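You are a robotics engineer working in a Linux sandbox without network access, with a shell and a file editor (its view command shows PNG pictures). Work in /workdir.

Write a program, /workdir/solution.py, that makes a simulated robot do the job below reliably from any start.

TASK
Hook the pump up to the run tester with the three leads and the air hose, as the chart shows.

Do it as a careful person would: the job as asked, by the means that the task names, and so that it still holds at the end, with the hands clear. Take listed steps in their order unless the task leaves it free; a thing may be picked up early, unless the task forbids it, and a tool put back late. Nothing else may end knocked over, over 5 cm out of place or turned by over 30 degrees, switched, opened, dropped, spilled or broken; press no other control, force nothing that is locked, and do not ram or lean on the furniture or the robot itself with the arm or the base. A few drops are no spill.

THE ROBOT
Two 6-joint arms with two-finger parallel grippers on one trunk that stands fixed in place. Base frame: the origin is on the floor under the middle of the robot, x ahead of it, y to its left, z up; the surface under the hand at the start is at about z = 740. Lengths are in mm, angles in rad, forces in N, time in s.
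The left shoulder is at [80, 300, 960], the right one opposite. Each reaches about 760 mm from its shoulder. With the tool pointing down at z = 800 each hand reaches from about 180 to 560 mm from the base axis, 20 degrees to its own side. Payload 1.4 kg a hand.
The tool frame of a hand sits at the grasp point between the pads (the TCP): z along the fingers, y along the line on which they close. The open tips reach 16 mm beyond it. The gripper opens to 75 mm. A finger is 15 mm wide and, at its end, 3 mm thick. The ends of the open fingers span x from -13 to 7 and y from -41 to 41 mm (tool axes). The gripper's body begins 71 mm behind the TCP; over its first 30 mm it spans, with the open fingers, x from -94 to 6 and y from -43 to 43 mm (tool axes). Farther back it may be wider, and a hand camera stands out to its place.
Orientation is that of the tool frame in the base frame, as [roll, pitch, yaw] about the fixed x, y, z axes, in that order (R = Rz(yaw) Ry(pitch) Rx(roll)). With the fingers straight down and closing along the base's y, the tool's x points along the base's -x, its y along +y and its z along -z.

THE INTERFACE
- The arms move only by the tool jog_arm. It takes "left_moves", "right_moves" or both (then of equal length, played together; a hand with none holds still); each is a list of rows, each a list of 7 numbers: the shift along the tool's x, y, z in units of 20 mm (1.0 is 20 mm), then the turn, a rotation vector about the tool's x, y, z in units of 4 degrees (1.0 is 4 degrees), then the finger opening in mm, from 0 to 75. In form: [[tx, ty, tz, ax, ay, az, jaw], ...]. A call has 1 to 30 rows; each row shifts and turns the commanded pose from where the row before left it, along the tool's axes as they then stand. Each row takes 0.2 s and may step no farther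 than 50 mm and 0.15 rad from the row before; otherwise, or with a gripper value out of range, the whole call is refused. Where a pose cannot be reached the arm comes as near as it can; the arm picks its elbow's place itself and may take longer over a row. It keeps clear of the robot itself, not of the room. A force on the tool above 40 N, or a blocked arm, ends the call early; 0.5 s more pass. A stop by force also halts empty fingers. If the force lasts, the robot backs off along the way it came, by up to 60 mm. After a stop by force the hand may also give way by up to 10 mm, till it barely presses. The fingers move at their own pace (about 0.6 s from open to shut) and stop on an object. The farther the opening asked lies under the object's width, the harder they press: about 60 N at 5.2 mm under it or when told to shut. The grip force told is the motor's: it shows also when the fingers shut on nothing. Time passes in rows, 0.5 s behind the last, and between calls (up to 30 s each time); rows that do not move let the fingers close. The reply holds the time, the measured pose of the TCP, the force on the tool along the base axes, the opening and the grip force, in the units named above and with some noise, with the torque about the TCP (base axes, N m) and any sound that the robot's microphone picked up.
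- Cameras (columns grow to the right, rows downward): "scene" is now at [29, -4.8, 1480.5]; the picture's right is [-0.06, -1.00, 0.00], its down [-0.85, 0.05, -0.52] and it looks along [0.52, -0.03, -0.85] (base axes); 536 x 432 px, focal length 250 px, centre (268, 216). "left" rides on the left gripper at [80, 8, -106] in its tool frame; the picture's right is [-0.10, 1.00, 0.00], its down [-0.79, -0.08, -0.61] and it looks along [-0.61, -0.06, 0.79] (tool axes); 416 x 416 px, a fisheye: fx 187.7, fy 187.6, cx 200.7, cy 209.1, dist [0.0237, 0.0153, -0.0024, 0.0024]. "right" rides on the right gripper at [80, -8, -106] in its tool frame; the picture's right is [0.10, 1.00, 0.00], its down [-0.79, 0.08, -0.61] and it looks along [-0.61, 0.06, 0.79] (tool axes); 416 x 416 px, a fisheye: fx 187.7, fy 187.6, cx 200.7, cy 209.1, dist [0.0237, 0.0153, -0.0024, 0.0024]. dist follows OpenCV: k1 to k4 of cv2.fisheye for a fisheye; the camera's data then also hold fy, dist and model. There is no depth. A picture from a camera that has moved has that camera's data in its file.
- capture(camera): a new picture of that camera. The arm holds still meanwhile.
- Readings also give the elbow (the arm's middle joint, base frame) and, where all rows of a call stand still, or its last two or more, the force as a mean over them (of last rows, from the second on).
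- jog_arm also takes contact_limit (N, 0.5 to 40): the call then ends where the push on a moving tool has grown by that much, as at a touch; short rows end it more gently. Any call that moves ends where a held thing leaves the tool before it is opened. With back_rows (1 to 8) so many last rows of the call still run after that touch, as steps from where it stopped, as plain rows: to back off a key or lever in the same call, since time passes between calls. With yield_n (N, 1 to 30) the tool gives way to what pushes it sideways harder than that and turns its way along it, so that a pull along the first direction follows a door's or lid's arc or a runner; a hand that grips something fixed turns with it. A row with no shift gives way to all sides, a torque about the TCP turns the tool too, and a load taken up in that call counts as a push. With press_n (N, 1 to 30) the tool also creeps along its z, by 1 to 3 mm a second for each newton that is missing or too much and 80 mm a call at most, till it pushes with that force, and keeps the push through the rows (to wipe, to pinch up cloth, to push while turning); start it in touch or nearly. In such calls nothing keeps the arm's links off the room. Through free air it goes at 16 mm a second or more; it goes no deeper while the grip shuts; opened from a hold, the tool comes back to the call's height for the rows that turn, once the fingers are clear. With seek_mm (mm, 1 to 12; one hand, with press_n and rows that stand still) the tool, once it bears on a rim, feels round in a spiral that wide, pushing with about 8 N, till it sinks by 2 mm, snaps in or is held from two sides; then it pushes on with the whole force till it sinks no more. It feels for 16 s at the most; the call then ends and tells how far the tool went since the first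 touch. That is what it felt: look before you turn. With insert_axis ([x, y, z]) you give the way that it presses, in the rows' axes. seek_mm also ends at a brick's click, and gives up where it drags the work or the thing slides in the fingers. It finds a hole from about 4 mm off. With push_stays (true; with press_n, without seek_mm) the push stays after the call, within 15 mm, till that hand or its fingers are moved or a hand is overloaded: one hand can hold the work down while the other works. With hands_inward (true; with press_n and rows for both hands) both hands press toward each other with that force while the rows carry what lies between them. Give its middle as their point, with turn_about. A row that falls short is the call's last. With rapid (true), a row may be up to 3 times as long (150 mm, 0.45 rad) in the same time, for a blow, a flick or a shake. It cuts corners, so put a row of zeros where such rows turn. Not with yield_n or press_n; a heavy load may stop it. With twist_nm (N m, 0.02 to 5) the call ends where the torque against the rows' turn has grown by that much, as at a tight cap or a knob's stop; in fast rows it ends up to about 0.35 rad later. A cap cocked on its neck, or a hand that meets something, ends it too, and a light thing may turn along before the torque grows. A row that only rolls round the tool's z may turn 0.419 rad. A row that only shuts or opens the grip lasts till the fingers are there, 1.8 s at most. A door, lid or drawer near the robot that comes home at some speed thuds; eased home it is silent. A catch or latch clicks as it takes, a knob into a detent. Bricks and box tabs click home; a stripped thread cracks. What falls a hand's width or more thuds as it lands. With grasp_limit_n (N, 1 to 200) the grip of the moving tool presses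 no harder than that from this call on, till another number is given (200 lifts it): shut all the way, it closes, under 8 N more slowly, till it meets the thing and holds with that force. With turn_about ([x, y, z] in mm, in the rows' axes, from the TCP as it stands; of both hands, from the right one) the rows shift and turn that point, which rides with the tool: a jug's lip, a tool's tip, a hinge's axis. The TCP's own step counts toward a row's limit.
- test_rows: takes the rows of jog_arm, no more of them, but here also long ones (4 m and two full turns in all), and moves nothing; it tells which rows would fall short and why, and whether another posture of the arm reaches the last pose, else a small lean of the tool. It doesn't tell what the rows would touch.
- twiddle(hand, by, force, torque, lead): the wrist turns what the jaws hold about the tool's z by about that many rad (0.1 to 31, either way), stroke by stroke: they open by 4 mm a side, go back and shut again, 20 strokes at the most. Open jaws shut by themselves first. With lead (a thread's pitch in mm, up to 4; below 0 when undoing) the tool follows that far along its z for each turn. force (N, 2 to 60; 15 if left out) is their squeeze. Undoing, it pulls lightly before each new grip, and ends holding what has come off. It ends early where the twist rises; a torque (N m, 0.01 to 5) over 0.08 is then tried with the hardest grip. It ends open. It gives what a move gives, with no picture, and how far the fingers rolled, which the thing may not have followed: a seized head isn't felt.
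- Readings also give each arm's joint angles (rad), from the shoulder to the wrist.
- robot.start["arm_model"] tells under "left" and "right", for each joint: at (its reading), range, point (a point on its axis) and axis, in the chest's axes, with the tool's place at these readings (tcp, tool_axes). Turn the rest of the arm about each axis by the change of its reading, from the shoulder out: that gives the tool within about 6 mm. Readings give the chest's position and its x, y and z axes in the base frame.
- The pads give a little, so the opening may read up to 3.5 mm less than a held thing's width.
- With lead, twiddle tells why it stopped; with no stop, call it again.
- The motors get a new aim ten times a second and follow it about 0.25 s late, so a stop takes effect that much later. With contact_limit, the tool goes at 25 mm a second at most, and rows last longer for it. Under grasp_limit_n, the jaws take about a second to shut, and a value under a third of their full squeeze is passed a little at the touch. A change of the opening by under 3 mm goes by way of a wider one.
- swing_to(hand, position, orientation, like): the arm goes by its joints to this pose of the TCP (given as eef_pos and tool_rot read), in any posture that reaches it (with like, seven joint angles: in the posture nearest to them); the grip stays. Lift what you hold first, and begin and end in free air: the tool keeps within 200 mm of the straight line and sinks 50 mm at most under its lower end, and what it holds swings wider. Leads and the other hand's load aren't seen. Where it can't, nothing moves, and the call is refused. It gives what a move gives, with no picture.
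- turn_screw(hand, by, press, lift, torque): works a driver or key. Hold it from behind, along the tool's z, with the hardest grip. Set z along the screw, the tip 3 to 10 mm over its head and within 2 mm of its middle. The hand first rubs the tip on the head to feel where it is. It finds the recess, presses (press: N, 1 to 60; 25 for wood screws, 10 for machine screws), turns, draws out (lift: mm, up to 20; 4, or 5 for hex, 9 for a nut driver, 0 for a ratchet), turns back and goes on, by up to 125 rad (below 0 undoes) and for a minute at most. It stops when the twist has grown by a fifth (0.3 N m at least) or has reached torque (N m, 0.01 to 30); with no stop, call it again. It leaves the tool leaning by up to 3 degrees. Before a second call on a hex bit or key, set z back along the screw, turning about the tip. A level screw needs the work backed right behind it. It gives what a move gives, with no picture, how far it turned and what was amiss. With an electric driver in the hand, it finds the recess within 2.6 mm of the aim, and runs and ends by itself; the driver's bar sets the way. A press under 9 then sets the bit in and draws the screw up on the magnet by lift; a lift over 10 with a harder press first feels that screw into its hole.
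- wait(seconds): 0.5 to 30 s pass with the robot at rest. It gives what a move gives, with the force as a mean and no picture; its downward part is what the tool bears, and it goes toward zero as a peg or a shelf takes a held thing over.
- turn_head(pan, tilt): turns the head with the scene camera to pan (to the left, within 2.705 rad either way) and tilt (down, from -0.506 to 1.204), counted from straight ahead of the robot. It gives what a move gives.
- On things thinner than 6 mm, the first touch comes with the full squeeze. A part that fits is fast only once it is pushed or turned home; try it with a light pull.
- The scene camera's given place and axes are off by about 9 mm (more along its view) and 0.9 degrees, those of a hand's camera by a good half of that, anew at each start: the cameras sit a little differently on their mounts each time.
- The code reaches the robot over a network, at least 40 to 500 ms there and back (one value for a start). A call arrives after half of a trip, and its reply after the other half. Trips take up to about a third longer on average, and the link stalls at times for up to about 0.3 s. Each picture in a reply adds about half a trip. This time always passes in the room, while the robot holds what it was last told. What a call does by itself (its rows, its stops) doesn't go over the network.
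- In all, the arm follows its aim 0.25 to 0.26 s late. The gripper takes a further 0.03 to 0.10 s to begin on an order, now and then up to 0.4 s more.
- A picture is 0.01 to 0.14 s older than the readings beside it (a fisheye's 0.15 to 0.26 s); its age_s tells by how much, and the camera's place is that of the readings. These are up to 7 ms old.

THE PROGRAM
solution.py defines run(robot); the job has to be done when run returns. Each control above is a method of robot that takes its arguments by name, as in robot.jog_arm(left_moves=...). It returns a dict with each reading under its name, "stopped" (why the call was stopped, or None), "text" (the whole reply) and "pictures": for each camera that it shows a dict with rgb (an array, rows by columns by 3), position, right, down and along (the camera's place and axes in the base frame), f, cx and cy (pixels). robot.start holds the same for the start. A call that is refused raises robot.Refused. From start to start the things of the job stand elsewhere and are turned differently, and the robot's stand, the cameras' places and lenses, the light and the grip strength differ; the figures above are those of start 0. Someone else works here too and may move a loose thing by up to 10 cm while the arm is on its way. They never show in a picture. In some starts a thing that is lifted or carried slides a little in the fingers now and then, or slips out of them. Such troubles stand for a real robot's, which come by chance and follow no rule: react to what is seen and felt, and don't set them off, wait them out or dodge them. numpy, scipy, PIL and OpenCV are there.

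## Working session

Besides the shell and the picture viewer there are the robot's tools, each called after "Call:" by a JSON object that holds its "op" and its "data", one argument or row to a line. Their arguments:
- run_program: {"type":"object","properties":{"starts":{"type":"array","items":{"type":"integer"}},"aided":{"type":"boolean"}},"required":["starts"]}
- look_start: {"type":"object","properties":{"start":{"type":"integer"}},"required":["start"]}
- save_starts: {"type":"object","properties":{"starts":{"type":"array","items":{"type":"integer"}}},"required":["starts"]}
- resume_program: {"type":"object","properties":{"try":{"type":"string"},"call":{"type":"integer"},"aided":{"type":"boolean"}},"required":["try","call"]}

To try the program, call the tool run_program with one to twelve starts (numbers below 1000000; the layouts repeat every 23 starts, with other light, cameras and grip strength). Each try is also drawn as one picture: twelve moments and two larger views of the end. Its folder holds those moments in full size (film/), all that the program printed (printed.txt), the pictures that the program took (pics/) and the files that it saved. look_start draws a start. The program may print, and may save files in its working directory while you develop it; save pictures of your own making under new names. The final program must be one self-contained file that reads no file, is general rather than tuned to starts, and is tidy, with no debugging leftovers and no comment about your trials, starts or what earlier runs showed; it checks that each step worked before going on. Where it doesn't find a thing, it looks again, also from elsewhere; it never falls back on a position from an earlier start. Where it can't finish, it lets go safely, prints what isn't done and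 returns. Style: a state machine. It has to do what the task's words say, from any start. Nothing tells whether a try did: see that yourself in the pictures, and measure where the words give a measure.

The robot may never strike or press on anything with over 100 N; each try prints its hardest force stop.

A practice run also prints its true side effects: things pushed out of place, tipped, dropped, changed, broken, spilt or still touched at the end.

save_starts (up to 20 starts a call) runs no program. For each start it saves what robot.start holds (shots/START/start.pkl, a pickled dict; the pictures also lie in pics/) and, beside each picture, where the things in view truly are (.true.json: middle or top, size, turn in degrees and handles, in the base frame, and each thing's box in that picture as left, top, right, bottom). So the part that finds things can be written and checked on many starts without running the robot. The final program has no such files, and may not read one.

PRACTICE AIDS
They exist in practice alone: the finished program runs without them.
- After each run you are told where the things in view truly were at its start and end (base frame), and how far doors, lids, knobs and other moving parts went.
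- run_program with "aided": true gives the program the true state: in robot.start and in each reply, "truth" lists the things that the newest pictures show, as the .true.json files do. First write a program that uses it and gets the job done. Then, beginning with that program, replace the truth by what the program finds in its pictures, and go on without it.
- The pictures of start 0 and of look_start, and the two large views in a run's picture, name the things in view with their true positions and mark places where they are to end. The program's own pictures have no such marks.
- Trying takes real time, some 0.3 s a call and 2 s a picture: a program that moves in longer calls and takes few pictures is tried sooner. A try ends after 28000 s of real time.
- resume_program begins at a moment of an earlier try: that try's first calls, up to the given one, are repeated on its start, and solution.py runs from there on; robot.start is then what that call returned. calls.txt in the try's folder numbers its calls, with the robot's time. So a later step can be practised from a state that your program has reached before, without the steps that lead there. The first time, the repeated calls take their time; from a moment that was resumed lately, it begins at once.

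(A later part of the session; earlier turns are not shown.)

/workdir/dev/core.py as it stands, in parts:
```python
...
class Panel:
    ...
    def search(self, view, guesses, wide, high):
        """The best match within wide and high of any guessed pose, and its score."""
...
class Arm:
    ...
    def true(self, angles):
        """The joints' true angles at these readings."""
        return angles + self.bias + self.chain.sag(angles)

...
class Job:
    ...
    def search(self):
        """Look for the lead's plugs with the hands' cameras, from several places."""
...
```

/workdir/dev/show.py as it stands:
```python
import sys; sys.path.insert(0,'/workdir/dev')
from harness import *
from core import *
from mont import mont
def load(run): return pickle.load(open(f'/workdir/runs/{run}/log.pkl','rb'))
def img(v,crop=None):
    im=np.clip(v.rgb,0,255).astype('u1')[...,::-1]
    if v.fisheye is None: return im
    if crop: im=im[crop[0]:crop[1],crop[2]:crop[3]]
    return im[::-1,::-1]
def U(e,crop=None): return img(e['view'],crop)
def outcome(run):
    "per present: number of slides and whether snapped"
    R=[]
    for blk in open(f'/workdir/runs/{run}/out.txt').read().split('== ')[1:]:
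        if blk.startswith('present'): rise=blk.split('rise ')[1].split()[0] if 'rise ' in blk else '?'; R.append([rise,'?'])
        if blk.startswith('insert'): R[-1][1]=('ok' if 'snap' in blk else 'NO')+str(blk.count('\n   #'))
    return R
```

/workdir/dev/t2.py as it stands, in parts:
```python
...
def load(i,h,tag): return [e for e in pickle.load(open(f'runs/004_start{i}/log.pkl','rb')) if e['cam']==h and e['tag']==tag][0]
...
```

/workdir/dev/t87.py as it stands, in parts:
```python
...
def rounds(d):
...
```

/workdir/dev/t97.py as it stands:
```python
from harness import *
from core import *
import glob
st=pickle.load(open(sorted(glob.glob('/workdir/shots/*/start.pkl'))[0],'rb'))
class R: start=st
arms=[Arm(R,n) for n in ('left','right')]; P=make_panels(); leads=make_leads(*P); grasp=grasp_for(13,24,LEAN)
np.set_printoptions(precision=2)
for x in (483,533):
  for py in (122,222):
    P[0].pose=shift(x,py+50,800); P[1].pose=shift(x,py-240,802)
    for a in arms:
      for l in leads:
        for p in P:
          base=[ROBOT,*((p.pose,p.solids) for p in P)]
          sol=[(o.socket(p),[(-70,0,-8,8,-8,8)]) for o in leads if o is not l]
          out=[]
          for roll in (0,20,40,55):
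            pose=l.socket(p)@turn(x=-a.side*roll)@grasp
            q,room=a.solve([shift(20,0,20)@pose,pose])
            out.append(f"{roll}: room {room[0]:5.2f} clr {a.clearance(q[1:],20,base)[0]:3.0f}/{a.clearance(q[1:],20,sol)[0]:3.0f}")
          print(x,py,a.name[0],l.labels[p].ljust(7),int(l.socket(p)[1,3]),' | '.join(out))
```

```bash
cd /workdir/dev; grep -h -B3 "^lift: the cable" ../runs/03[3456]*/out.txt | cut -c1-100 | head -70; grep -B4 -A2 "passed its limit" ../runs/036*/out.txt | cut -c14-230
```

```text
== lift #68 t=142 real=83 purple lead
   < 69 jog_arm {'contact_limit': 10} ["stopped in row 2 (right hand): the force on the tool changed
   < 70 jog_arm {'contact_limit': 10} ["stopped in row 2 (right hand): the force on the tool changed
lift: the cable is caught
--
== lift #229 t=601 real=407 air hose
   < 230 jog_arm {'contact_limit': 10} ["stopped in row 2 (right hand): the force on the tool change
   < 231 jog_arm {'contact_limit': 10} ["stopped in row 3 (right hand): the force on the tool change
lift: the cable is caught
--
== lift #162 t=437 real=229 air hose
   < 163 jog_arm {'contact_limit': 10} ["stopped in row 2 (left hand): the force on the tool changed
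   < 164 jog_arm {'contact_limit': 10} ["stopped in row 3 (left hand): the force on the tool changed
lift: the cable is caught
--
== lift #157 t=399 real=250 air hose
   < 158 jog_arm {'contact_limit': 10} ["stopped in row 2 (left hand): the force on the tool changed
   < 159 jog_arm {'contact_limit': 10} ["stopped in row 2 (left hand): the force on the tool changed
lift: the cable is caught
--
== lift #76 t=172 real=97 air hose
   < 77 jog_arm {'contact_limit': 10} ["stopped in row 3 (left hand): the force on the tool changed 
   < 78 jog_arm {'contact_limit': 10} ["stopped in row 2 (left hand): the force on the tool changed 
lift: the cable is caught
--
== lift #101 t=219 real=126 purple lead
   < 102 jog_arm {'contact_limit': 10} ["stopped in row 3 (right hand): the force on the tool change
   < 103 jog_arm {'contact_limit': 10} ["stopped in row 3 (right hand): the force on the tool change
lift: the cable is caught
--
== lift #73 t=146 real=88 air hose
   < 74 jog_arm {'contact_limit': 10} ["stopped in row 2 (left hand): the force on the tool changed 
   < 75 jog_arm {'contact_limit': 10} ["stopped in row 2 (left hand): the force on the tool changed 
lift: the cable is caught
--
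== lift #682 t=1839 real=1341 blue lead
   < 683 jog_arm {'contact_limit': 10} ["stopped in row 2 (left hand): the force on the tool changed
   < 684 jog_arm {'contact_limit': 10} ["stopped in row 1 (left hand): the force on the tool changed
lift: the cable is caught
tart143/out.txt-   true d [10.3 -6.3 -0.5] z 746.0 yaw 114.0 tilt 88
tart143/out.txt-== pick #121 t=292 real=185 purple lead
tart143/out.txt-   came [3.7 2.6 2. ]
tart143/out.txt-   came [-0.4 -1.2 -2. ]
tart143/out.txt:   < 125 jog_arm {'contact_limit': 7} ['stopped in row 6 (left hand): the force on the tool passed its limit at 40 N (the readings are from after the stop); the commanded pose is now the measured one']
tart143/out.txt-  touch [-1.8 -0.9  1.8] [-0.2  0.3  0.2]
tart143/out.txt-  pressed [-2.8 -1.2  0.8]

tart143/out.txt-   < 389 jog_arm {'contact_limit': 7} ["stopped in row 7 (right hand): the force on the tool changed by as much as was asked; the commanded pose now lies on the row's line, as far along as the tool got
tart143/out.txt-  touch [10.6  0.7  0.1] [ 0.7 -2.5 -0.1]
tart143/out.txt-== get_clear #389 t=1029 real=673 air hose
tart143/out.txt-== survey #391 t=1032 real=675 air hose
tart143/out.txt:   < 392 jog_arm {} ['stopped in row 12 (right hand): the force on the tool passed its limit at 40 N (the readings are from after the stop); the commanded pose is now the measured one']
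tart143/out.txt:survey: stopped in row 12 (right hand): the force on the tool passed its limit at 40 N (the readings are from after the stop); the commanded pose is now the measured one
tart143/out.txt-== get_clear #392 t=1035 real=678 air hose
tart143/out.txt-== survey #393 t=1037 real=679 air hose

tart154/out.txt-  plan plug right cost 10 plug [346.0 -30.6 748.0 | 60.0 0.0 0.0] open 31 lean 49 gx -24.1 -> OUT
tart154/out.txt-   true d [-6.  3.  0.] z 748.0 yaw -31.0 tilt 90
tart154/out.txt-== pick #133 t=297 real=194 air hose
tart154/out.txt-   came [ 1.4 -1.5 -0. ]
tart154/out.txt:   < 136 jog_arm {'contact_limit': 7} ['stopped in row 7 (right hand): the force on the tool passed its limit at 40 N (the readings are from after the stop); the commanded pose is now the measured one'
tart154/out.txt-  touch [ 0.7 -1.3  1.1] [ 0.2 -0.2  0.1]
tart154/out.txt-  pressed [ 0.4 -2.   0.2]
```

```bash
cd /workdir/dev; for s in 154 157 160; do python3 brief.py 036_start$s | cut -c1-200; done
```

```text
##### 036_start154
#58 purp plug L-7 (473,363,-69)>Z2 o11 OK15
#81 purp plug L-0 (433,344,-13)>START o10 OK12
#104 hose plug R-5 (390,-41,75)>FLOW o13 OK15
#129 hose plug R10 (346,-30,60)>OUT <passed its limit> o13 OK15
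#153 red move L59 (304,253,-109) l0>(422,385,0) o11
#172 red plug L-9 (419,381,8)>U1 o11 OK15
#195 red move L82 (251,269,-111) l20>(422,105,30) o11
#214 red plug R257 (411,111,79)>LINE o11 miss0(-20,-0,-8) miss9(-18,-1,-6) miss9(-11,0,-2) miss0(-20,0,-8) miss9(-12,0,-6) miss0(-20,2,-9) miss0(-20,-0,-9) !! withdraw: the plug does not go home aside
#282 red pull L242 (361,21,119) l-25>(338,140,119) o2
#299 red pull L238 (301,113,138) l-25>(338,280,138) o2
#315 red pull L226 (359,224,116) l-49>(422,385,116) o1
#337 red move L93 (355,315,130) l-20>(394,385,30) o11
#353 red pull L112 (306,306,129) l-25>(338,140,129) o2
#369 red move L100 (371,201,41) l25>(422,350,-30) o11
#386 red pull L99 (331,353,104) l-25>(282,210,104) o2
#402 red pull L117 (270,217,116) l-25>(450,420,116) o3
#419 red pull L97 (380,452,12) l25>(338,245,12) o2
#435 red plug L1 (349,204,-90)>LINE o11 OK12
#459 blue plug R-4 (257,-96,120)>NEUTRAL o11 OK12
#483 blue pull R98 (241,-165,118) l0>(366,-210,118) o2
#499 blue pull R100 (364,-224,124) l0>(366,-350,124) o2
#515 blue move R65 (332,-299,118) l0>(394,-245,-60) o11
#533 blue plug L-3 (386,-238,-45)>U2 o11 miss0(2,1,-6) !! withdraw: the plug does not go home aside(366,245,-60)
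#567 blue move L192 (314,246,-101) l-20>(338,175,-60) o12
#585 blue move L163 (330,197,-63) l0>(366,0,-60) o11
#601 blue move L133 (357,0,-83) l0>(338,140,-60) o12
#619 blue move R120 (339,147,-61) l-20>(394,-280,-60) o11
#639 blue plug L94 (381,-281,-63)>U2 o11 OK12
#669 VERIFY !! All eight plugs are home. !! real 1554 t 1866 calls 676 pics 102 plugged [2, 2, 2, 2] setbacks [2, 1, 0, 0] rounds 29
##### 036_start157
#58 hose move R70 (475,-134,90) l25>(450,-35,30) o14
#74 purp pull L238 (480,251,91) l-49>(282,-105,91) o1
#93 hose move R104 (516,-132,31)>(478,-70,-30) o14
#115 hose plug R-8 (479,-76,-3)>FLOW o14 OK15
#140 hose plug L-4 (463,-36,-3)>OUT o14 miss0(-6,1,-5) miss0(6,0,-2) !! withdraw: the plug does not go home aside(478,0,30)
#186 purp plug L-5 (465,56,36)>Z2 o10 OK15
#212 purp move R67 (296,-183,-153) l20>(450,-105,-30) o11
#227 purp move L132 (468,-107,-102) l25>(478,70,0) o11
#245 hose move L41 (476,-2,34) l20>(422,35,30) o14
#264 purp plug L2 (481,63,-38)>START o11 miss0(-2,1,-5) miss0(-6,-2,-5) miss0(-11,3,-10) OK15
#327 hose plug R5 (421,32,53)>OUT o13 OK15
#359 red plug L29 (371,86,-109)>U1 o11 OK12
#384 red move L46 (319,101,-110) l20>(394,105,60) o11
#404 red move L54 (386,100,75) l0>(394,245,60) o11
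#421 red move L61 (385,205,104) l0>(422,245,60) o12
#445 red pull L203 (374,228,8) l25>(422,385,8) o2 !! lay_down: the arm fell short PUT_DOWN
#464 red move L88 (406,206,-37) l25>(422,140,30) o11
#481 red move R100 (424,150,75) l25>(394,175,60) o11
#503 red pull L100 (400,97,103) l-49>(282,35,103) o1
#522 red pull R116 (312,44,130) l25>(366,140,130) o2
#540 red pull L226 (323,246,108) l0>(422,385,108) o0
#558 red move L52 (445,393,64) l-20>(394,210,60) o11
#576 red plug R-5 (393,206,63)>LINE o11 miss0(3,-2,1) !! withdraw: the plug does not go home aside(394,105,60)
#608 red plug R20 (400,104,69)>LINE o11 OK22
#636 blue move R65 (328,-120,147) l0>(422,-105,-60) o12
#657 blue move R62 (371,-82,131) l0>(394,-245,-60) o11
#685 blue plug R-7 (387,-246,-58)>NEUTRAL o11 OK18
#712 blue plug L7 (410,-119,-109)>U2 !! pick: the fingers came down on something
#723 blue move L50 (410,-119,-109) l25>(394,140,-60) !! pick: something holds the hand back
#732 blue plug L54 (411,-118,-109)>U2 !! pick: the fingers came down on something
#744 blue plug L84 (410,-120,-107)>U2 o11 miss9(-10,-1,-2) miss9(-10,-2,-2) miss9(-10,-2,-3) miss9(-10,-1,-4) miss0(-14,-1,-5) miss9(-10,-1,-3) miss9(-10,-2,-2) !! withdraw: the plug does not go home 
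#823 blue plug L279 (442,134,-30)>U2 o12 miss0(-2,1,-7) miss0(-6,2,-8) miss0(-10,3,-7) miss0(0,2,-6) miss0(-10,2,-6) miss0(-10,2,-4) miss0(-10,1,-5) !! withdraw: the plug does not go home aside(394,14
#921 blue plug L150 (433,177,-31)>U2 o11 OK22
#949 VERIFY RESEAT OK22
#965 VERIFY !! All eight plugs are home. !! real 1973 t 2676 calls 972 pics 129 plugged [2, 2, 2, 2] setbacks [2, 7, 0, 1] rounds 35
##### 036_start160
#57 hose move R71 (516,-169,100) l0>(422,-70,60) o14
#74 purp move L109 (520,94,-79)>(422,0,-60) o11 <thud> <left the tool> !! lay_down: stopped in row 8 (left hand): the held thing left  PUT_DOWN
#90 purp !! inspect: no plug of the purple lead lies here purple (482,86,-77) L
#96 hose plug R-8 (491,-171,31)>FLOW o14 OK12
#121 hose plug R2 (409,-91,85)>OUT o14 OK15
#146 red plug L-6 (392,140,-80)>U1 o11 OK15
#172 red move L41 (347,132,-77) l0>(394,0,30) o11
#189 red plug R-5 (402,5,29)>LINE o11 OK12
#211 blue move R45 (371,-198,104) l0>(394,-140,0) o11
#229 blue plug R-6 (390,-130,20)>NEUTRAL o11 OK12
#253 blue move R45 (349,-244,-39) l0>(394,-175,-30) o11
#270 blue plug L-6 (390,-181,-9)>U2 o11 OK12
#294 SEARCH FISH pull L206 (460,186,95) l-49>(338,245,95) o3
#324 purp pull L153 (341,225,110) l-49>(478,315,110) o3
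#339 purp pull L99 (454,364,121) l0>(282,315,121) o3
#356 SEARCH purp pull L207 (301,286,140) l0>(450,455,140) o3
#375 SEARCH purp !! inspect: no plug of the purple lead lies here purple (419,466,144) L
#384 SEARCH FISH pull L117 (352,462,173) l-25>(338,315,173) o1
#413 SEARCH FISH pull L63 (444,346,24) l0>(338,315,24) o2
#443 SEARCH FISH pull L7 (290,334,178) l0>(394,385,178) o2
#472 purp plug L-5 (538,338,-24)>Z2 o11 OK12
#496 purp plug L8 (410,359,72)>START o11 miss0(-15,-0,-10) OK12
#527 VERIFY !! All eight plugs are home. !! real 898 t 1361 calls 534 pics 108 plugged [2, 2, 2, 2] setbacks [0, 0, 3, 0] rounds 23
```

```bash
cd /workdir/dev; show(){ sed -n "/== survey #$2 /,/== survey/p" ../runs/036_start$1/out.txt | grep "plan\|true d\|held\|bear.* 9 \|touch\|pressed" | sed 's/socket.*true d/  true d/' | cut -c1-150 | head -${3:-16}; echo; }; show 154 214; show 157 744 20; show 157 823 20; show 145 577; show 150 303
```

```text
  plan plug right cost 257 plug [411.5 111.8 746.5 | 79.0 0.0 0.0] open 28.0 lean 49 gx -24.1 -> LINE
   true d [-9.2  0.   3.5] z 750.0 yaw -9.0 tilt 71
  touch [1.9 1.7 2.9] [ 0.2 -0.7 -0.2]
  pressed [-0.7 -1.4 -1.4]
  held z-1.5/p0
    true d [ 4.2 -0.1  0.4] z 800.0 yaw -93.0 tilt 88
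  held z-2.0/p0
    true d [ 4.2 -0.4  0.7] z 802.0 yaw -92.0 tilt 88
   #242 bear [-16.8  -0.9  -6.9] 9 -> [-18.2 -0.6 -6.5 | 0.1 0.3 -0.0] [-14.7, -3.5, 0.6] 10.8 []
  held z-0.8/p0
    true d [ 4.2  0.3 -0.1] z 801.0 yaw -91.0 tilt 88
   #250 bear [-9.7  0.3 -2.5] 9 -> [-10.9 0.5 -2.0 | 0.3 0.6 -0.6] [-10.1, 0.2, 1.1] 10.7 []
  held z-0.8/p0
    true d [ 3.8  0.1 -2. ] z 800.0 yaw -90.0 tilt 86
  held z-1.0/p0
    true d [ 4.1 -0.   1. ] z 802.0 yaw -90.0 tilt 88

  plan plug left cost 84 plug [410.9 -120.1 746.5 | -107.0 0.0 0.0] open 28.0 lean 49 gx -24.1 -> U2
   true d [-1.4 -5.4 -0.5] z 746.0 yaw -18.0 tilt 90
  touch [ 5.1 -5.8  1.4] [-1.  -0.9  1.5]
  pressed [ 4.  -4.7 -1.1]
  held z-1.2/p0
    true d [ 6.5 -6.8  2.5] z 804.0 yaw 77.0 tilt 96
   #766 bear [-8.7 -0.1 -2.8] 9 -> [-10.0 -0.9 -2.4 | -0.7 -0.0 -0.2] [-9.8, -1.2, 3.2] 10.8 []
  held z-1.2/p0
    true d [ 6.4 -6.5  3. ] z 803.0 yaw 77.0 tilt 96
   #773 bear [-8.8 -1.1 -2.5] 9 -> [-10.0 -2.2 -1.7 | -0.6 0.7 0.4] [-10.5, -1.5, 1.5] 10.8 []
  held z-1.5/p0
    true d [ 6.8 -6.6  3.5] z 804.0 yaw 77.0 tilt 96
   #780 bear [-8.2 -2.1 -3.8] 9 -> [-9.5 -2.2 -2.9 | -0.4 0.2 0.2] [-13.2, -0.8, 3.1] 10.8 []
  held z-1.2/p0
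    true d [ 6.4 -5.9  1.2] z 803.0 yaw 77.0 tilt 96
   #788 bear [-8.9 -0.4 -4.1] 9 -> [-10.1 -1.3 -3.5 | -0.6 0.8 0.6] [-13.5, -0.2, 3.4] 10.9 []
  held z-1.5/p0
    true d [ 7.  -6.   4.3] z 803.0 yaw 77.0 tilt 96
   #795 bear [-7.4 -2.4 -3.2] 9 -> [-8.8 -3.0 -2.9 | -0.3 -0.0 0.2] [-12.8, -0.8, 1.9] 10.7 []
  held z-1.8/p0

  plan plug left cost 279 plug [442.6 134.0 746.5 | -30.0 0.0 0.0] open 28.0 lean 49 gx -24.1 -> U2
   true d [ 2.8 -8.   4.5] z 751.0 yaw 26.0 tilt 98
  touch [-1.6 -0.1  2.6] [0.  0.2 0. ]
  pressed [-1.4  1.   1.6]
  held z2.2/p0
    true d [ 4.4 -5.6  3.5] z 804.0 yaw 80.0 tilt 91
   #843 bear [-3.1  0.5 -6.4] 9 -> [-3.0 1.0 -5.6 | -0.2 0.2 -0.1] [-7.5, 0.3, 0.1] 11.4 []
  held z3.0/p0
    true d [ 4.1 -5.9  2.6] z 808.0 yaw 78.0 tilt 92
   #855 bear [-5.1  0.3 -2.8] 9 -> [-6.3 -0.5 -3.5 | -0.3 0.3 0.2] [-12.5, -0.1, 0.3] 11.4 []
  held z3.0/p0
    true d [ 4.2 -5.1  4. ] z 809.0 yaw 77.0 tilt 92
   #865 bear [-5.1  1.  -2.7] 9 -> [-6.3 1.2 -2.6 | 0.1 -0.1 0.4] [-15.5, 0.5, 3.4] 11.3 []
  held z2.8/p0
    true d [ 4.1 -5.5  2.6] z 808.0 yaw 77.0 tilt 93
   #875 bear [-1.6  0.7 -5.1] 9 -> [-0.1 1.2 -4.1 | -0.1 0.0 0.3] [-10.5, 0.6, 0.4] 11.2 []
  held z2.8/p0
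    true d [ 4.2 -5.2  4.4] z 808.0 yaw 77.0 tilt 93
   #887 bear [-4.8 -1.4 -4. ] 9 -> [-5.6 -0.7 -3.9 | 0.2 0.1 0.2] [-10.6, -0.7, 4.0] 11.0 []
  held z2.8/p0

  plan plug left cost 1 plug [269.3 141.4 746.5 | -96.0 0.0 0.0] open 28.0 lean 49 gx -24.1 -> LINE
   true d [-2.6 -3.3 -0.5] z 746.0 yaw 175.0 tilt 91
  touch [ 1.3 -2.1  1.8] [-0.3 -0.7  0.1]
  pressed [ 1.6 -0.8  0.6]
  held z-1.0/p0
    true d [2.5 3.2 2.8] z 799.0 yaw -75.0 tilt 97
   #596 bear [-4.   1.3 -3. ] 9 -> [-3.3 2.0 -2.1 | 0.1 -0.1 0.2] [-8.0, -1.5, -0.9] 10.8 []
  held z-0.8/p0
    true d [2.4 2.9 2. ] z 804.0 yaw -89.0 tilt 91
   #609 bear [-10.6  -1.9  -4.4] 9 -> [-11.3 -1.4 -4.1 | -0.1 0.4 0.4] [-11.3, 0.7, 1.6] 10.8 []
  held z-0.5/p0
    true d [2.2 3.2 2.3] z 807.0 yaw -81.0 tilt 94
   #618 bear [-9.5 -1.  -3.2] 9 -> [-10.7 -0.5 -3.0 | -0.3 0.6 0.8] [-10.1, 0.7, 0.6] 10.8 []
  held z-0.5/p0
    true d [2.4 3.7 1.1] z 809.0 yaw -82.0 tilt 94
   #625 bear [-9.2 -0.5 -3.9] 9 -> [-10.6 -0.5 -4.2 | -0.1 0.3 0.4] [-12.0, 2.6, 1.0] 10.8 []

  plan plug left cost 1 plug [410.8 386.2 746.5 | 57.0 0.0 0.0] open 28.0 lean 49 gx -24.1 -> LINE
   true d [17.7  0.9 -0.5] z 746.0 yaw 148.0 tilt 90
  touch [-0.5  0.9  1.8] [-0.3 -0.3  0.1]
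  pressed [-0.6 -0.4  0.9]
  held z0.0/p0
    true d [15.6 -1.1  0.5] z 801.0 yaw 90.0 tilt 90
   #323 bear [-8.3 -0.9 -2.8] 9 -> [-9.0 0.6 -2.4 | -0.3 0.8 0.8] [-10.6, 0.0, 2.8] 10.7 []
  held z0.2/p0
    true d [15.7 -0.9  0.4] z 809.0 yaw 90.0 tilt 90
   #333 bear [-8.1 -0.3 -0.4] 9 -> [-9.2 0.4 0.3 | 0.2 0.4 0.9] [-10.8, 2.3, 0.2] 10.7 []
  held z0.2/p0
    true d [15.4 -0.8  1.1] z 809.0 yaw 91.0 tilt 91
   #340 bear [-8.8 -0.6 -4.1] 9 -> [-9.4 0.6 -3.1 | -0.3 1.0 0.9] [-11.6, 2.3, 0.5] 10.7 []
  held z0.2/p0
    true d [15.  -0.4 -0.7] z 809.0 yaw 91.0 tilt 91
   #347 bear [-1.4  2.2 -0. ] 9 -> [0.1 4.0 0.9 | 0.3 -0.5 0.7] [-10.8, 2.1, -1.3] 10.7 []
```

```bash
cd /workdir/dev; cat > t103.py <<'E'
from t87 import *
import os
R=collections.defaultdict(list)
for a in sys.argv[1:]:
  for d in sorted(glob.glob(f'/workdir/runs/{a}*')):
    if not os.path.exists(d+'/out.txt'): continue
    for r in rounds(d):
        b=r['blk']
        if '126' in d and r['n']>470: break
        if '== enter' not in b: continue
        lab=re.search(r'plan plug (\w+) .*-> (\w+)',b); t=re.search(r'socket \[(\S+) (\S+) \S+ \| (\S+) (\S+) (\S+)\].*tilt (\d+)',b)
        if not t or not lab: continue
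        bs=re.search(r'\] 0 -> \[(\S+) (\S+) (\S+)',b)
        if not bs or abs(int(t[6])-90)>4: continue
        side=1 if lab[1]=='left' else -1; cross=300-side*float(t[2]); rolled=max(abs(float(t[4])),abs(float(t[5])))>10
        R[lab[1],int(cross//75)*75,rolled].append((b.count('== enter') if r['ok'] else 10,*map(float,bs.groups())))
np.set_printoptions(suppress=True,linewidth=200,precision=1)
for k in sorted(R):
    X=np.array(R[k]); print(k,len(X),'first %.2f'%(X[:,0]==1).mean(),'fail %.2f'%(X[:,0]==10).mean(),'y',np.percentile(X[:,2],[10,50,90]),'z',np.percentile(X[:,3],[10,50,90]))
E
python3 t103.py 027 028 029 03; grep -c "does not go home" ../runs/036*/out.txt | tr '\n' ' '; python3 - <<'E'
import re,glob
for d in sorted(glob.glob('/workdir/runs/03[56]*')):
    for b in open(d+'/out.txt').read().split('== survey')[1:]:
        h=re.search(r'held z(\S+)/',b)
        if h and float(h[1])>0.3: print(d[-12:],b.split()[0],'hose' if 'air' in b.split('== measure')[1][:50] else 'lead','z',h[1],'lying',90-int(re.search(r'tilt (\d+)',b)[1]),'held',90-int((re.search(r'socket.*tilt (\d+)',b) or [0,0])[1]),'tries',b.count('== enter'),'== release' in b)
E
```

```text
('left', -75, False) 9 first 1.00 fail 0.00 y [-0.3  0.2  0.6] z [-1.3 -0.4  0.1]
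('left', 0, False) 90 first 0.98 fail 0.02 y [-0.4  0.3  0.8] z [-2.3 -1.   0. ]
('left', 75, False) 104 first 0.96 fail 0.01 y [-0.1  0.5  1. ] z [-2.1 -1.   0.2]
('left', 150, False) 37 first 0.84 fail 0.11 y [-0.2  0.6  1.1] z [-2.3 -1.   0.9]
('left', 225, False) 6 first 1.00 fail 0.00 y [-0.2  0.4  1.1] z [-1.8 -1.5 -1.1]
('left', 300, False) 49 first 0.90 fail 0.02 y [-0.1  0.7  1.4] z [-2.2 -0.9  0.1]
('left', 375, False) 20 first 0.85 fail 0.00 y [-1.6  0.6  1.2] z [-2.9 -1.2 -0.3]
('left', 375, True) 1 first 0.00 fail 0.00 y [-0.2 -0.2 -0.2] z [-10.1 -10.1 -10.1]
('left', 450, False) 2 first 1.00 fail 0.00 y [0.2 0.9 1.6] z [-0.9 -0.8 -0.6]
('right', 0, False) 21 first 1.00 fail 0.00 y [-0.6 -0.2  0. ] z [-2.6 -1.8 -0.8]
('right', 75, False) 43 first 1.00 fail 0.00 y [-1.2 -0.5 -0.1] z [-2.3 -1.6 -0.7]
('right', 150, False) 116 first 0.95 fail 0.01 y [-1.1 -0.6  0.1] z [-2.7 -1.3 -0.2]
('right', 225, False) 30 first 0.80 fail 0.07 y [-0.9 -0.3  0.8] z [-4.  -1.3 -0.1]
('right', 300, False) 4 first 1.00 fail 0.00 y [-0.8 -0.6  0.1] z [-2.2 -0.8 -0.4]
('right', 375, False) 25 first 0.88 fail 0.12 y [-0.8  0.   0.9] z [-2.8 -1.6  0.2]
('right', 375, True) 2 first 1.00 fail 0.00 y [-0.6 -0.6 -0.6] z [-1.4 -1.3 -1.2]
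('right', 450, True) 7 first 1.00 fail 0.00 y [-1.3 -0.6 -0.3] z [-2.1 -1.7 -1.2]
../runs/036_start141/out.txt:0 ../runs/036_start143/out.txt:0 ../runs/036_start145/out.txt:0 ../runs/036_start146/out.txt:2 ../runs/036_start148/out.txt:0 ../runs/036_start149/out.txt:0 ../runs/036_start150/out.txt:1 ../runs/036_start151/out.txt:0 ../runs/036_start153/out.txt:1 ../runs/036_start154/out.txt:2 ../runs/036_start157/out.txt:4 ../runs/036_start160/out.txt:0 s/035_start5 #73 hose z 1.8 lying 11 held 10 tries 6 True
s/035_start8 #99 hose z 0.8 lying 5 held 4 tries 7 False
036_start145 #694 hose z 2.2 lying 20 held 19 tries 1 True
036_start146 #270 hose z 2.0 lying 14 held 13 tries 1 True
036_start149 #353 lead z 2.2 lying 15 held 14 tries 1 True
036_start150 #778 lead z 3.0 lying 27 held 26 tries 3 True
036_start153 #127 lead z 0.8 lying 6 held 6 tries 1 True
036_start153 #152 lead z 6.0 lying 19 held 13 tries 1 False
036_start153 #185 lead z 5.8 lying 18 held 18 tries 1 True
036_start154 #639 lead z 0.5 lying 7 held 5 tries 1 True
036_start157 #823 lead z 2.2 lying -8 held -1 tries 7 False
```

```bash
cd /workdir/dev; python3 - <<'E'
import re,glob
for d in sorted(glob.glob('/workdir/runs/03[56]*')):
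    for b in open(d+'/out.txt').read().split('== survey')[1:]:
        if 'does not go home' in b and b.count('== enter')<7:
            print(d[-12:],b.split()[0],re.search(r'-> (\w+)',b)[1],'tries',b.count('== enter'),re.search(r'grip \(0,\) (\S+ \S+)',b)[1],re.findall(r'held z(\S+)/',b),re.findall(r'true d (\[[^\]]*\]).*tilt (\d+)',b),re.findall(r'\] d (\[[^\]]*\])',b)[-1],re.findall(r'socket \[(\S+)',b)[-1])
            print('    ',[ (m[0],m[1]) for m in re.findall(r'\] (\d+) -> \[(\S+ \S+ \S+)',b.split('== enter')[-1])])
E
python3 vw.py 036_start150 486 519 522 036_start154 537 569 572
```

```text
/035_start13 #136 OUT tries 1 14.2 58.6 ['-3.0'] [('[ 0.  -4.6  0. ]', '90'), ('[ 2.5 -1.5  0.2]', '85')] [-2.6  0.4  1.2] 521.9
     [('0', '-4.5 0.2 -0.2'), ('5', '-1.8 0.4 1.0'), ('9', '3.1 0.4 1.2'), ('12', '3.9 0.3 1.1'), ('15', '4.4 0.4 0.8'), ('18', '5.0 0.9 0.5'), ('22', '5.8 0.8 -0.5'), ('0', '3.4 2.0 -1.1')]
036_start146 #236 OUT tries 1 13.1 60.0 ['-1.5'] [('[ 1.6 12.8  1. ]', '97'), ('[-7.1 14.2  0.6]', '95')] [-0.5 -1.4  1. ] 481.9
     [('0', '-6.3 0.5 -0.5'), ('5', '-5.1 0.5 -1.1'), ('9', '-4.2 0.6 -0.7'), ('12', '-3.8 0.8 -1.2'), ('15', '3.1 1.0 -3.9'), ('18', '5.0 1.7 -4.1'), ('22', '7.4 1.9 -4.1'), ('0', '5.1 1.3 -4.7')]
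036_start146 #309 OUT tries 1 14.0 59.9 ['-2.8'] [('[ 7.8 14.6  0. ]', '89'), ('[-12.1  13.9   1.6]', '90')] [-0.5 -0.5  0.8] 481.8
     [('0', '-3.3 0.1 1.3'), ('5', '-2.2 0.6 1.7'), ('9', '-0.2 0.4 2.8'), ('12', '0.2 0.5 2.7'), ('15', '0.2 1.0 1.4'), ('18', '9.0 0.4 -2.4'), ('0', '6.4 -0.3 -3.5')]
036_start150 #482 U2 tries 1 11.1 59.8 ['-1.0'] [('[7.9 5.8 0.5]', '85'), ('[ 5.9 -1.   1.2]', '84')] [-0.9 -0.8  1.1] 511.3
     [('0', '-3.5 -0.3 0.8'), ('5', '0.8 -0.4 4.5'), ('9', '2.0 0.4 5.8'), ('12', '2.3 0.7 5.6'), ('15', '2.5 0.8 4.9'), ('18', '9.5 1.6 1.3'), ('0', '7.2 0.7 -0.3')]
036_start153 #152 START tries 1 11.4 52.2 ['6.0'] [('[ 8.9 -2.6  3.5]', '71'), ('[13.4 -1.5  2.7]', '77')] [-2.8  1.5  0.4] 512.2
     [('0', '-8.0 1.1 -2.3'), ('5', '-4.2 -1.5 -3.0'), ('9', '0.7 -2.6 -2.4'), ('12', '1.8 -3.6 -3.0'), ('15', '2.6 -4.6 -4.1'), ('18', '3.7 -4.9 -4.8'), ('22', '5.0 -5.5 -6.5'), ('0', '3.9 -1.0 -4.0')]
036_start154 #533 U2 tries 1 11.1 54.6 ['-3.0'] [('[-6.9  7.3  1.5]', '97'), ('[-11.5   1.8   3.3]', '97')] [-0.  -0.4  0.9] 480.9
     [('0', '-3.5 0.0 0.3'), ('5', '-1.2 0.7 1.6'), ('9', '-0.0 1.1 2.4'), ('12', '0.2 1.0 2.2'), ('15', '0.3 1.3 1.8'), ('18', '0.5 1.4 -1.5'), ('22', '7.5 1.0 -5.2'), ('0', '1.5 1.3 -6.4')]
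036_start157 #140 OUT tries 2 13.7 58.0 ['-3.5', '-4.0'] [('[-2.6 -5.6  0. ]', '90'), ('[-2.9 -4.9  1.5]', '90'), ('[-2.8 -4.7  1.1]', '91')] [-1.7 -1.   1.6] 523.5
     [('0', '-4.0 0.3 2.8'), ('5', '-2.2 1.3 3.8'), ('9', '-1.3 1.9 4.1'), ('12', '-0.8 2.8 3.5'), ('15', '-0.8 3.0 2.3'), ('18', '8.2 2.9 -1.7'), ('0', '5.6 0.3 -2.4')]
036_start157 #576 LINE tries 1 11.4 58.7 ['0.0'] [('[ 1.9 -6.8  1.5]', '83'), ('[-2.4 -6.6  2. ]', '81')] [-1.3  0.4  1. ] 527.1
     [('0', '-7.1 -0.0 0.2'), ('5', '-3.5 -0.5 2.7'), ('9', '0.6 -1.0 2.9'), ('12', '1.7 -1.4 2.8'), ('15', '2.8 -1.7 2.3'), ('18', '3.6 -1.9 1.4'), ('22', '4.6 -2.5 1.2'), ('0', '3.2 -2.1 0.7')]
```

View /workdir/v/a.png

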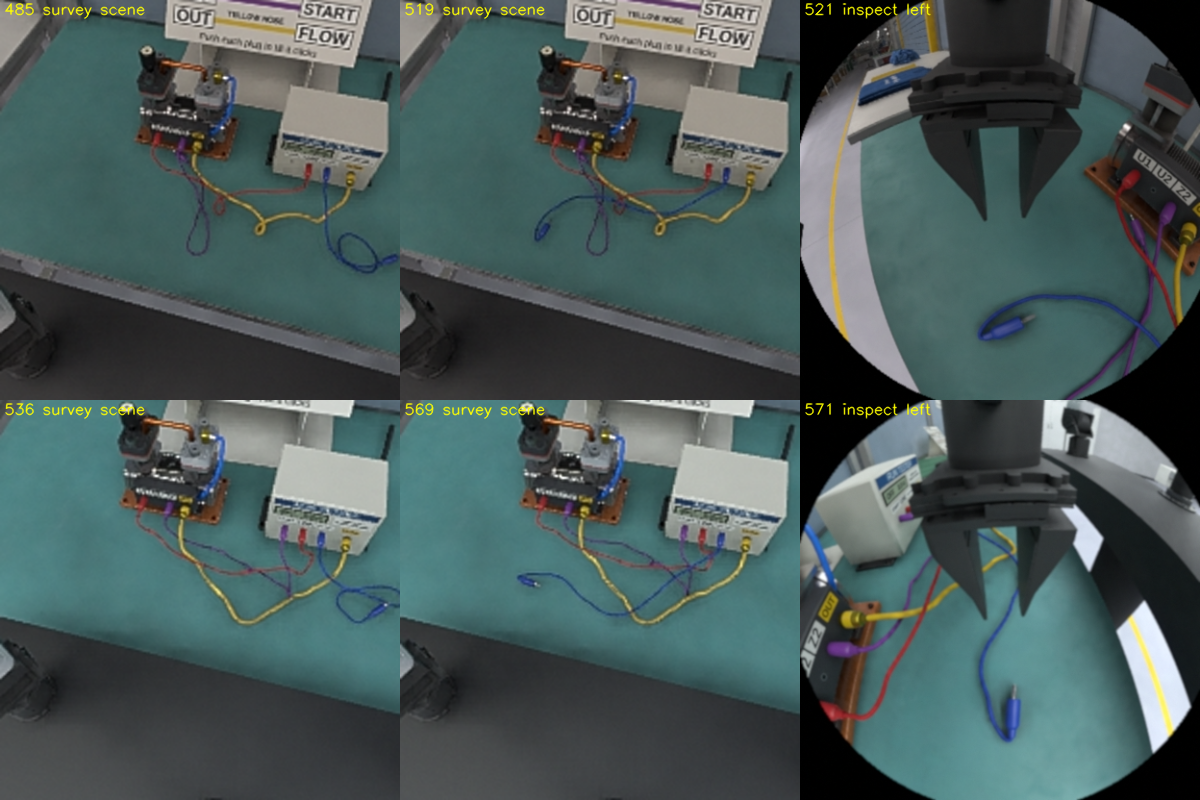

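```bash
cd /workdir/dev; sed -e 's/for py in (122,222)/for py in (72,122,172,222,272)/; s/\[(-70,0,-8,8,-8,8)\]/[(-30,0,-7,7,-7,7),(-70,0,-3,3,-6,3)]/; s/(0,20,40,55)/(0,15,20,30)/; s/^          base=/          if (a.name,l.labels[p]) not in (("left","LINE"),("right","U2"),("left","START"),("right","OUT")): continue\n          base=/' t97.py > t104.py; python3 t104.py | sort -k3,4 -s; cd ..; python3 - <<'E'
import json,glob
for f in sorted(glob.glob('/workdir/shots/*/pics/*scene*.true.json'),key=lambda f:int(f.split('/')[3]))[:23]:
    T=json.load(open(f)); T=T if isinstance(T,list) else T.get('things',T)
    print(f.split('/')[3],*[(c[0],[tuple(map(int,t['centre'][:2])) for t in T if t['name']==c+' plug'][-1:]) for c in ('red','purple','blue')],[t['centre'][:2] for t in T if 'finished' in t['name']])
E
```

```text
483 72 l LINE    -204 0: room -1.00 clr  15/  2 | 15: room  0.39 clr   7/ 10 | 20: room  0.57 clr   7/  8 | 30: room  0.83 clr   7/  5
483 122 l LINE    -154 0: room  0.37 clr   7/ 11 | 15: room  0.84 clr   7/ 10 | 20: room  0.95 clr   7/  8 | 30: room  1.13 clr   7/  5
483 172 l LINE    -104 0: room  0.83 clr   7/ 11 | 15: room  1.07 clr   7/ 10 | 20: room  1.12 clr   7/  8 | 30: room  1.18 clr   7/  5
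483 222 l LINE    -54 0: room  0.94 clr   7/ 11 | 15: room  1.12 clr   7/ 10 | 20: room  1.18 clr   7/  8 | 30: room  1.15 clr   7/  5
483 272 l LINE    -4 0: room  0.99 clr   7/ 11 | 15: room  1.15 clr   7/ 10 | 20: room  1.10 clr   7/  8 | 30: room  0.99 clr   7/  5
533 72 l LINE    -204 0: room -1.00 clr  34/  4 | 15: room -1.00 clr   7/ 10 | 20: room  0.04 clr   7/  8 | 30: room  0.53 clr   7/  5
533 122 l LINE    -154 0: room -1.00 clr   7/ 11 | 15: room  0.54 clr   7/ 10 | 20: room  0.68 clr   7/  8 | 30: room  0.89 clr   7/  5
533 172 l LINE    -104 0: room  0.54 clr   7/ 11 | 15: room  0.90 clr   7/ 10 | 20: room  0.99 clr   7/  8 | 30: room  1.14 clr   7/  5
533 222 l LINE    -54 0: room  0.90 clr   7/ 11 | 15: room  1.15 clr   7/ 10 | 20: room  1.22 clr   7/  8 | 30: room  1.26 clr   7/  5
533 272 l LINE    -4 0: room  1.04 clr   7/ 11 | 15: room  1.23 clr   7/ 10 | 20: room  1.30 clr   7/  8 | 30: room  1.17 clr   7/  5
483 72 l START   -168 0: room  0.10 clr   7/ 11 | 15: room  0.74 clr   7/ 14 | 20: room  0.86 clr   7/ 15 | 30: room  1.05 clr   7/ 15
483 122 l START   -118 0: room  0.73 clr   7/ 11 | 15: room  1.05 clr   7/ 14 | 20: room  1.10 clr   7/ 15 | 30: room  1.17 clr   7/ 15
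483 172 l START   -68 0: room  0.93 clr   7/ 11 | 15: room  1.10 clr   7/ 14 | 20: room  1.16 clr   7/ 15 | 30: room  1.20 clr   7/ 15
483 222 l START   -18 0: room  0.98 clr   7/ 11 | 15: room  1.16 clr   7/ 14 | 20: room  1.14 clr   7/ 15 | 30: room  1.04 clr   7/ 15
483 272 l START   32 0: room  1.03 clr   7/ 11 | 15: room  1.04 clr   7/ 14 | 20: room  0.99 clr   7/ 15 | 30: room  0.90 clr   7/ 15
533 72 l START   -168 0: room -1.00 clr  16/ 26 | 15: room  0.39 clr   7/ 14 | 20: room  0.56 clr   7/ 15 | 30: room  0.80 clr   7/ 15
533 122 l START   -118 0: room  0.39 clr   7/ 11 | 15: room  0.81 clr   7/ 14 | 20: room  0.91 clr   7/ 15 | 30: room  1.08 clr   7/ 15
533 172 l START   -68 0: room  0.81 clr   7/ 11 | 15: room  1.08 clr   7/ 14 | 20: room  1.16 clr   7/ 15 | 30: room  1.26 clr   7/ 15
533 222 l START   -18 0: room  1.02 clr   7/ 11 | 15: room  1.21 clr   7/ 14 | 20: room  1.28 clr   7/ 15 | 30: room  1.20 clr   7/ 15
533 272 l START   32 0: room  1.08 clr   7/ 11 | 15: room  1.25 clr   7/ 14 | 20: room  1.20 clr   7/ 15 | 30: room  1.11 clr   7/ 15
483 72 r OUT     34 0: room  0.96 clr   7/  7 | 15: room  1.14 clr   7/ 10 | 20: room  1.19 clr   7/ 11 | 30: room  1.08 clr   7/ 11
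483 122 r OUT     84 0: room  0.92 clr   7/  7 | 15: room  1.09 clr   7/ 10 | 20: room  1.14 clr   7/ 11 | 30: room  1.20 clr   7/ 11
483 172 r OUT     134 0: room  0.60 clr   7/  7 | 15: room  0.97 clr   7/ 10 | 20: room  1.07 clr   7/ 11 | 30: room  1.15 clr   7/ 11
483 222 r OUT     184 0: room -1.00 clr   7/  7 | 15: room  0.61 clr   7/ 10 | 20: room  0.75 clr   7/ 11 | 30: room  0.96 clr   7/ 11
483 272 r OUT     234 0: room -1.00 clr  26/ 42 | 15: room -1.00 clr   7/ 10 | 20: room  0.17 clr   7/ 11 | 30: room  0.60 clr   7/ 11
533 72 r OUT     34 0: room  1.01 clr   7/  7 | 15: room  1.19 clr   7/ 10 | 20: room  1.26 clr   7/ 11 | 30: room  1.22 clr   7/ 11
533 122 r OUT     84 0: room  0.71 clr   7/  7 | 15: room  1.01 clr   7/ 10 | 20: room  1.09 clr   7/ 11 | 30: room  1.23 clr   7/ 11
533 172 r OUT     134 0: room  0.14 clr   7/  7 | 15: room  0.71 clr   7/ 10 | 20: room  0.82 clr   7/ 11 | 30: room  1.00 clr   7/ 11
533 222 r OUT     184 0: room -1.00 clr  20/ 27 | 15: room  0.15 clr   7/ 10 | 20: room  0.41 clr   7/ 11 | 30: room  0.69 clr   7/ 11
533 272 r OUT     234 0: room -1.00 clr  51/ 67 | 15: room -1.00 clr  26/ 37 | 20: room -1.00 clr -12/233 | 30: room  0.11 clr   7/ 11
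483 72 r U2      94 0: room  0.90 clr   7/  4 | 15: room  1.08 clr   7/  2 | 20: room  1.13 clr   7/  2 | 30: room  1.19 clr   7/  0
483 122 r U2      144 0: room  0.50 clr   7/  4 | 15: room  0.91 clr   7/  2 | 20: room  1.01 clr   7/  2 | 30: room  1.14 clr   7/  0
483 172 r U2      194 0: room -1.00 clr -27/138 | 15: room  0.51 clr   7/  2 | 20: room  0.67 clr   7/  2 | 30: room  0.90 clr   7/  0
483 222 r U2      244 0: room -1.00 clr  33/ -2 | 15: room -1.00 clr -30/160 | 20: room -1.00 clr   7/  2 | 30: room  0.50 clr   7/  0
483 272 r U2      294 0: room -1.00 clr  51/  8 | 15: room -1.00 clr  29/ -2 | 20: room -1.00 clr  23/ -0 | 30: room -1.00 clr -33/189
533 72 r U2      94 0: room  0.63 clr   7/  4 | 15: room  0.96 clr   7/  2 | 20: room  1.04 clr   7/  2 | 30: room  1.19 clr   7/  0
533 122 r U2      144 0: room -1.00 clr   7/  4 | 15: room  0.63 clr   7/  2 | 20: room  0.75 clr   7/  2 | 30: room  0.95 clr   7/  0
533 172 r U2      194 0: room -1.00 clr  27/  2 | 15: room -1.00 clr   7/  2 | 20: room  0.27 clr   7/  2 | 30: room  0.62 clr   7/  0
533 222 r U2      244 0: room -1.00 clr  48/  2 | 15: room -1.00 clr  29/ -0 | 20: room -1.00 clr  23/ -2 | 30: room -1.00 clr   7/  0
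533 272 r U2      294 0: room -1.00 clr  67/ 24 | 15: room -1.00 clr  49/ -0 | 20: room -1.00 clr  43/  3 | 30: room -1.00 clr  25/  1
0 ('r', [(388, 105)]) ('p', [(605, 270)]) ('b', [(372, -251)]) [[587.0, 72.0]]
1 ('r', [(453, 220)]) ('p', [(503, 396)]) ('b', [(386, -120)]) [[587.0, 272.0]]
2 ('r', [(406, 145)]) ('p', [(475, 234)]) ('b', [(511, -105)]) []
3 ('r', [(431, 268)]) ('p', [(471, 108)]) ('b', [(382, -136)]) [[587.0, 122.0]]
4 ('r', [(372, 111)]) ('p', [(415, 222)]) ('b', [(294, -181)]) [[537.0, 122.0]]
5 ('r', [(403, 253)]) ('p', [(484, 372)]) ('b', [(521, -45)]) [[587.0, 222.0]]
6 ('r', [(417, 133)]) ('p', [(446, 220)]) ('b', [(344, -177)]) [[537.0, 172.0]]
7 ('r', [(352, 209)]) ('p', [(484, 334)]) ('b', [(300, -74)]) [[587.0, 222.0]]
8 ('r', [(404, 118)]) ('p', [(416, 254)]) ('b', [(272, -161)]) [[537.0, 172.0]]
9 ('r', [(352, 325)]) ('p', [(549, 413)]) ('b', [(253, -43)]) [[537.0, 222.0]]
10 ('r', [(359, 262)]) ('p', [(484, 127)]) ('b', [(490, -123)]) []
11 ('r', [(415, 170)]) ('p', [(437, 239)]) ('b', [(478, -107)]) [[587.0, 222.0]]
12 ('r', [(397, 343)]) ('p', [(575, 394)]) ('b', [(427, -44)]) []
13 ('r', [(358, 285)]) ('p', [(543, 441)]) ('b', [(418, -115)]) [[587.0, 272.0]]
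14 ('r', [(422, 428)]) ('p', [(487, 315)]) ('b', [(506, -12)]) [[587.0, 272.0]]
15 ('r', [(344, 214)]) ('p', [(472, 283)]) ('b', [(425, -185)]) [[587.0, 222.0]]
16 ('r', [(305, 264)]) ('p', [(468, 375)]) ('b', [(257, -106)]) [[537.0, 222.0]]
17 ('r', [(375, 138)]) ('p', [(504, 348)]) ('b', [(361, -201)]) [[537.0, 172.0]]
18 ('r', [(440, 46)]) ('p', [(481, 175)]) ('b', [(388, -283)]) [[587.0, 72.0]]
19 ('r', [(377, 89)]) ('p', [(503, 74)]) ('b', [(384, -93)]) [[587.0, 122.0]]
20 ('r', [(359, 152)]) ('p', [(523, 363)]) ('b', [(449, -149)]) [[537.0, 172.0]]
21 ('r', [(387, 287)]) ('p', [(498, 423)]) ('b', [(395, -44)]) [[587.0, 272.0]]
22 ('r', [(373, 144)]) ('p', [(498, 93)]) ('b', [(345, -214)]) [[587.0, 122.0]]
```

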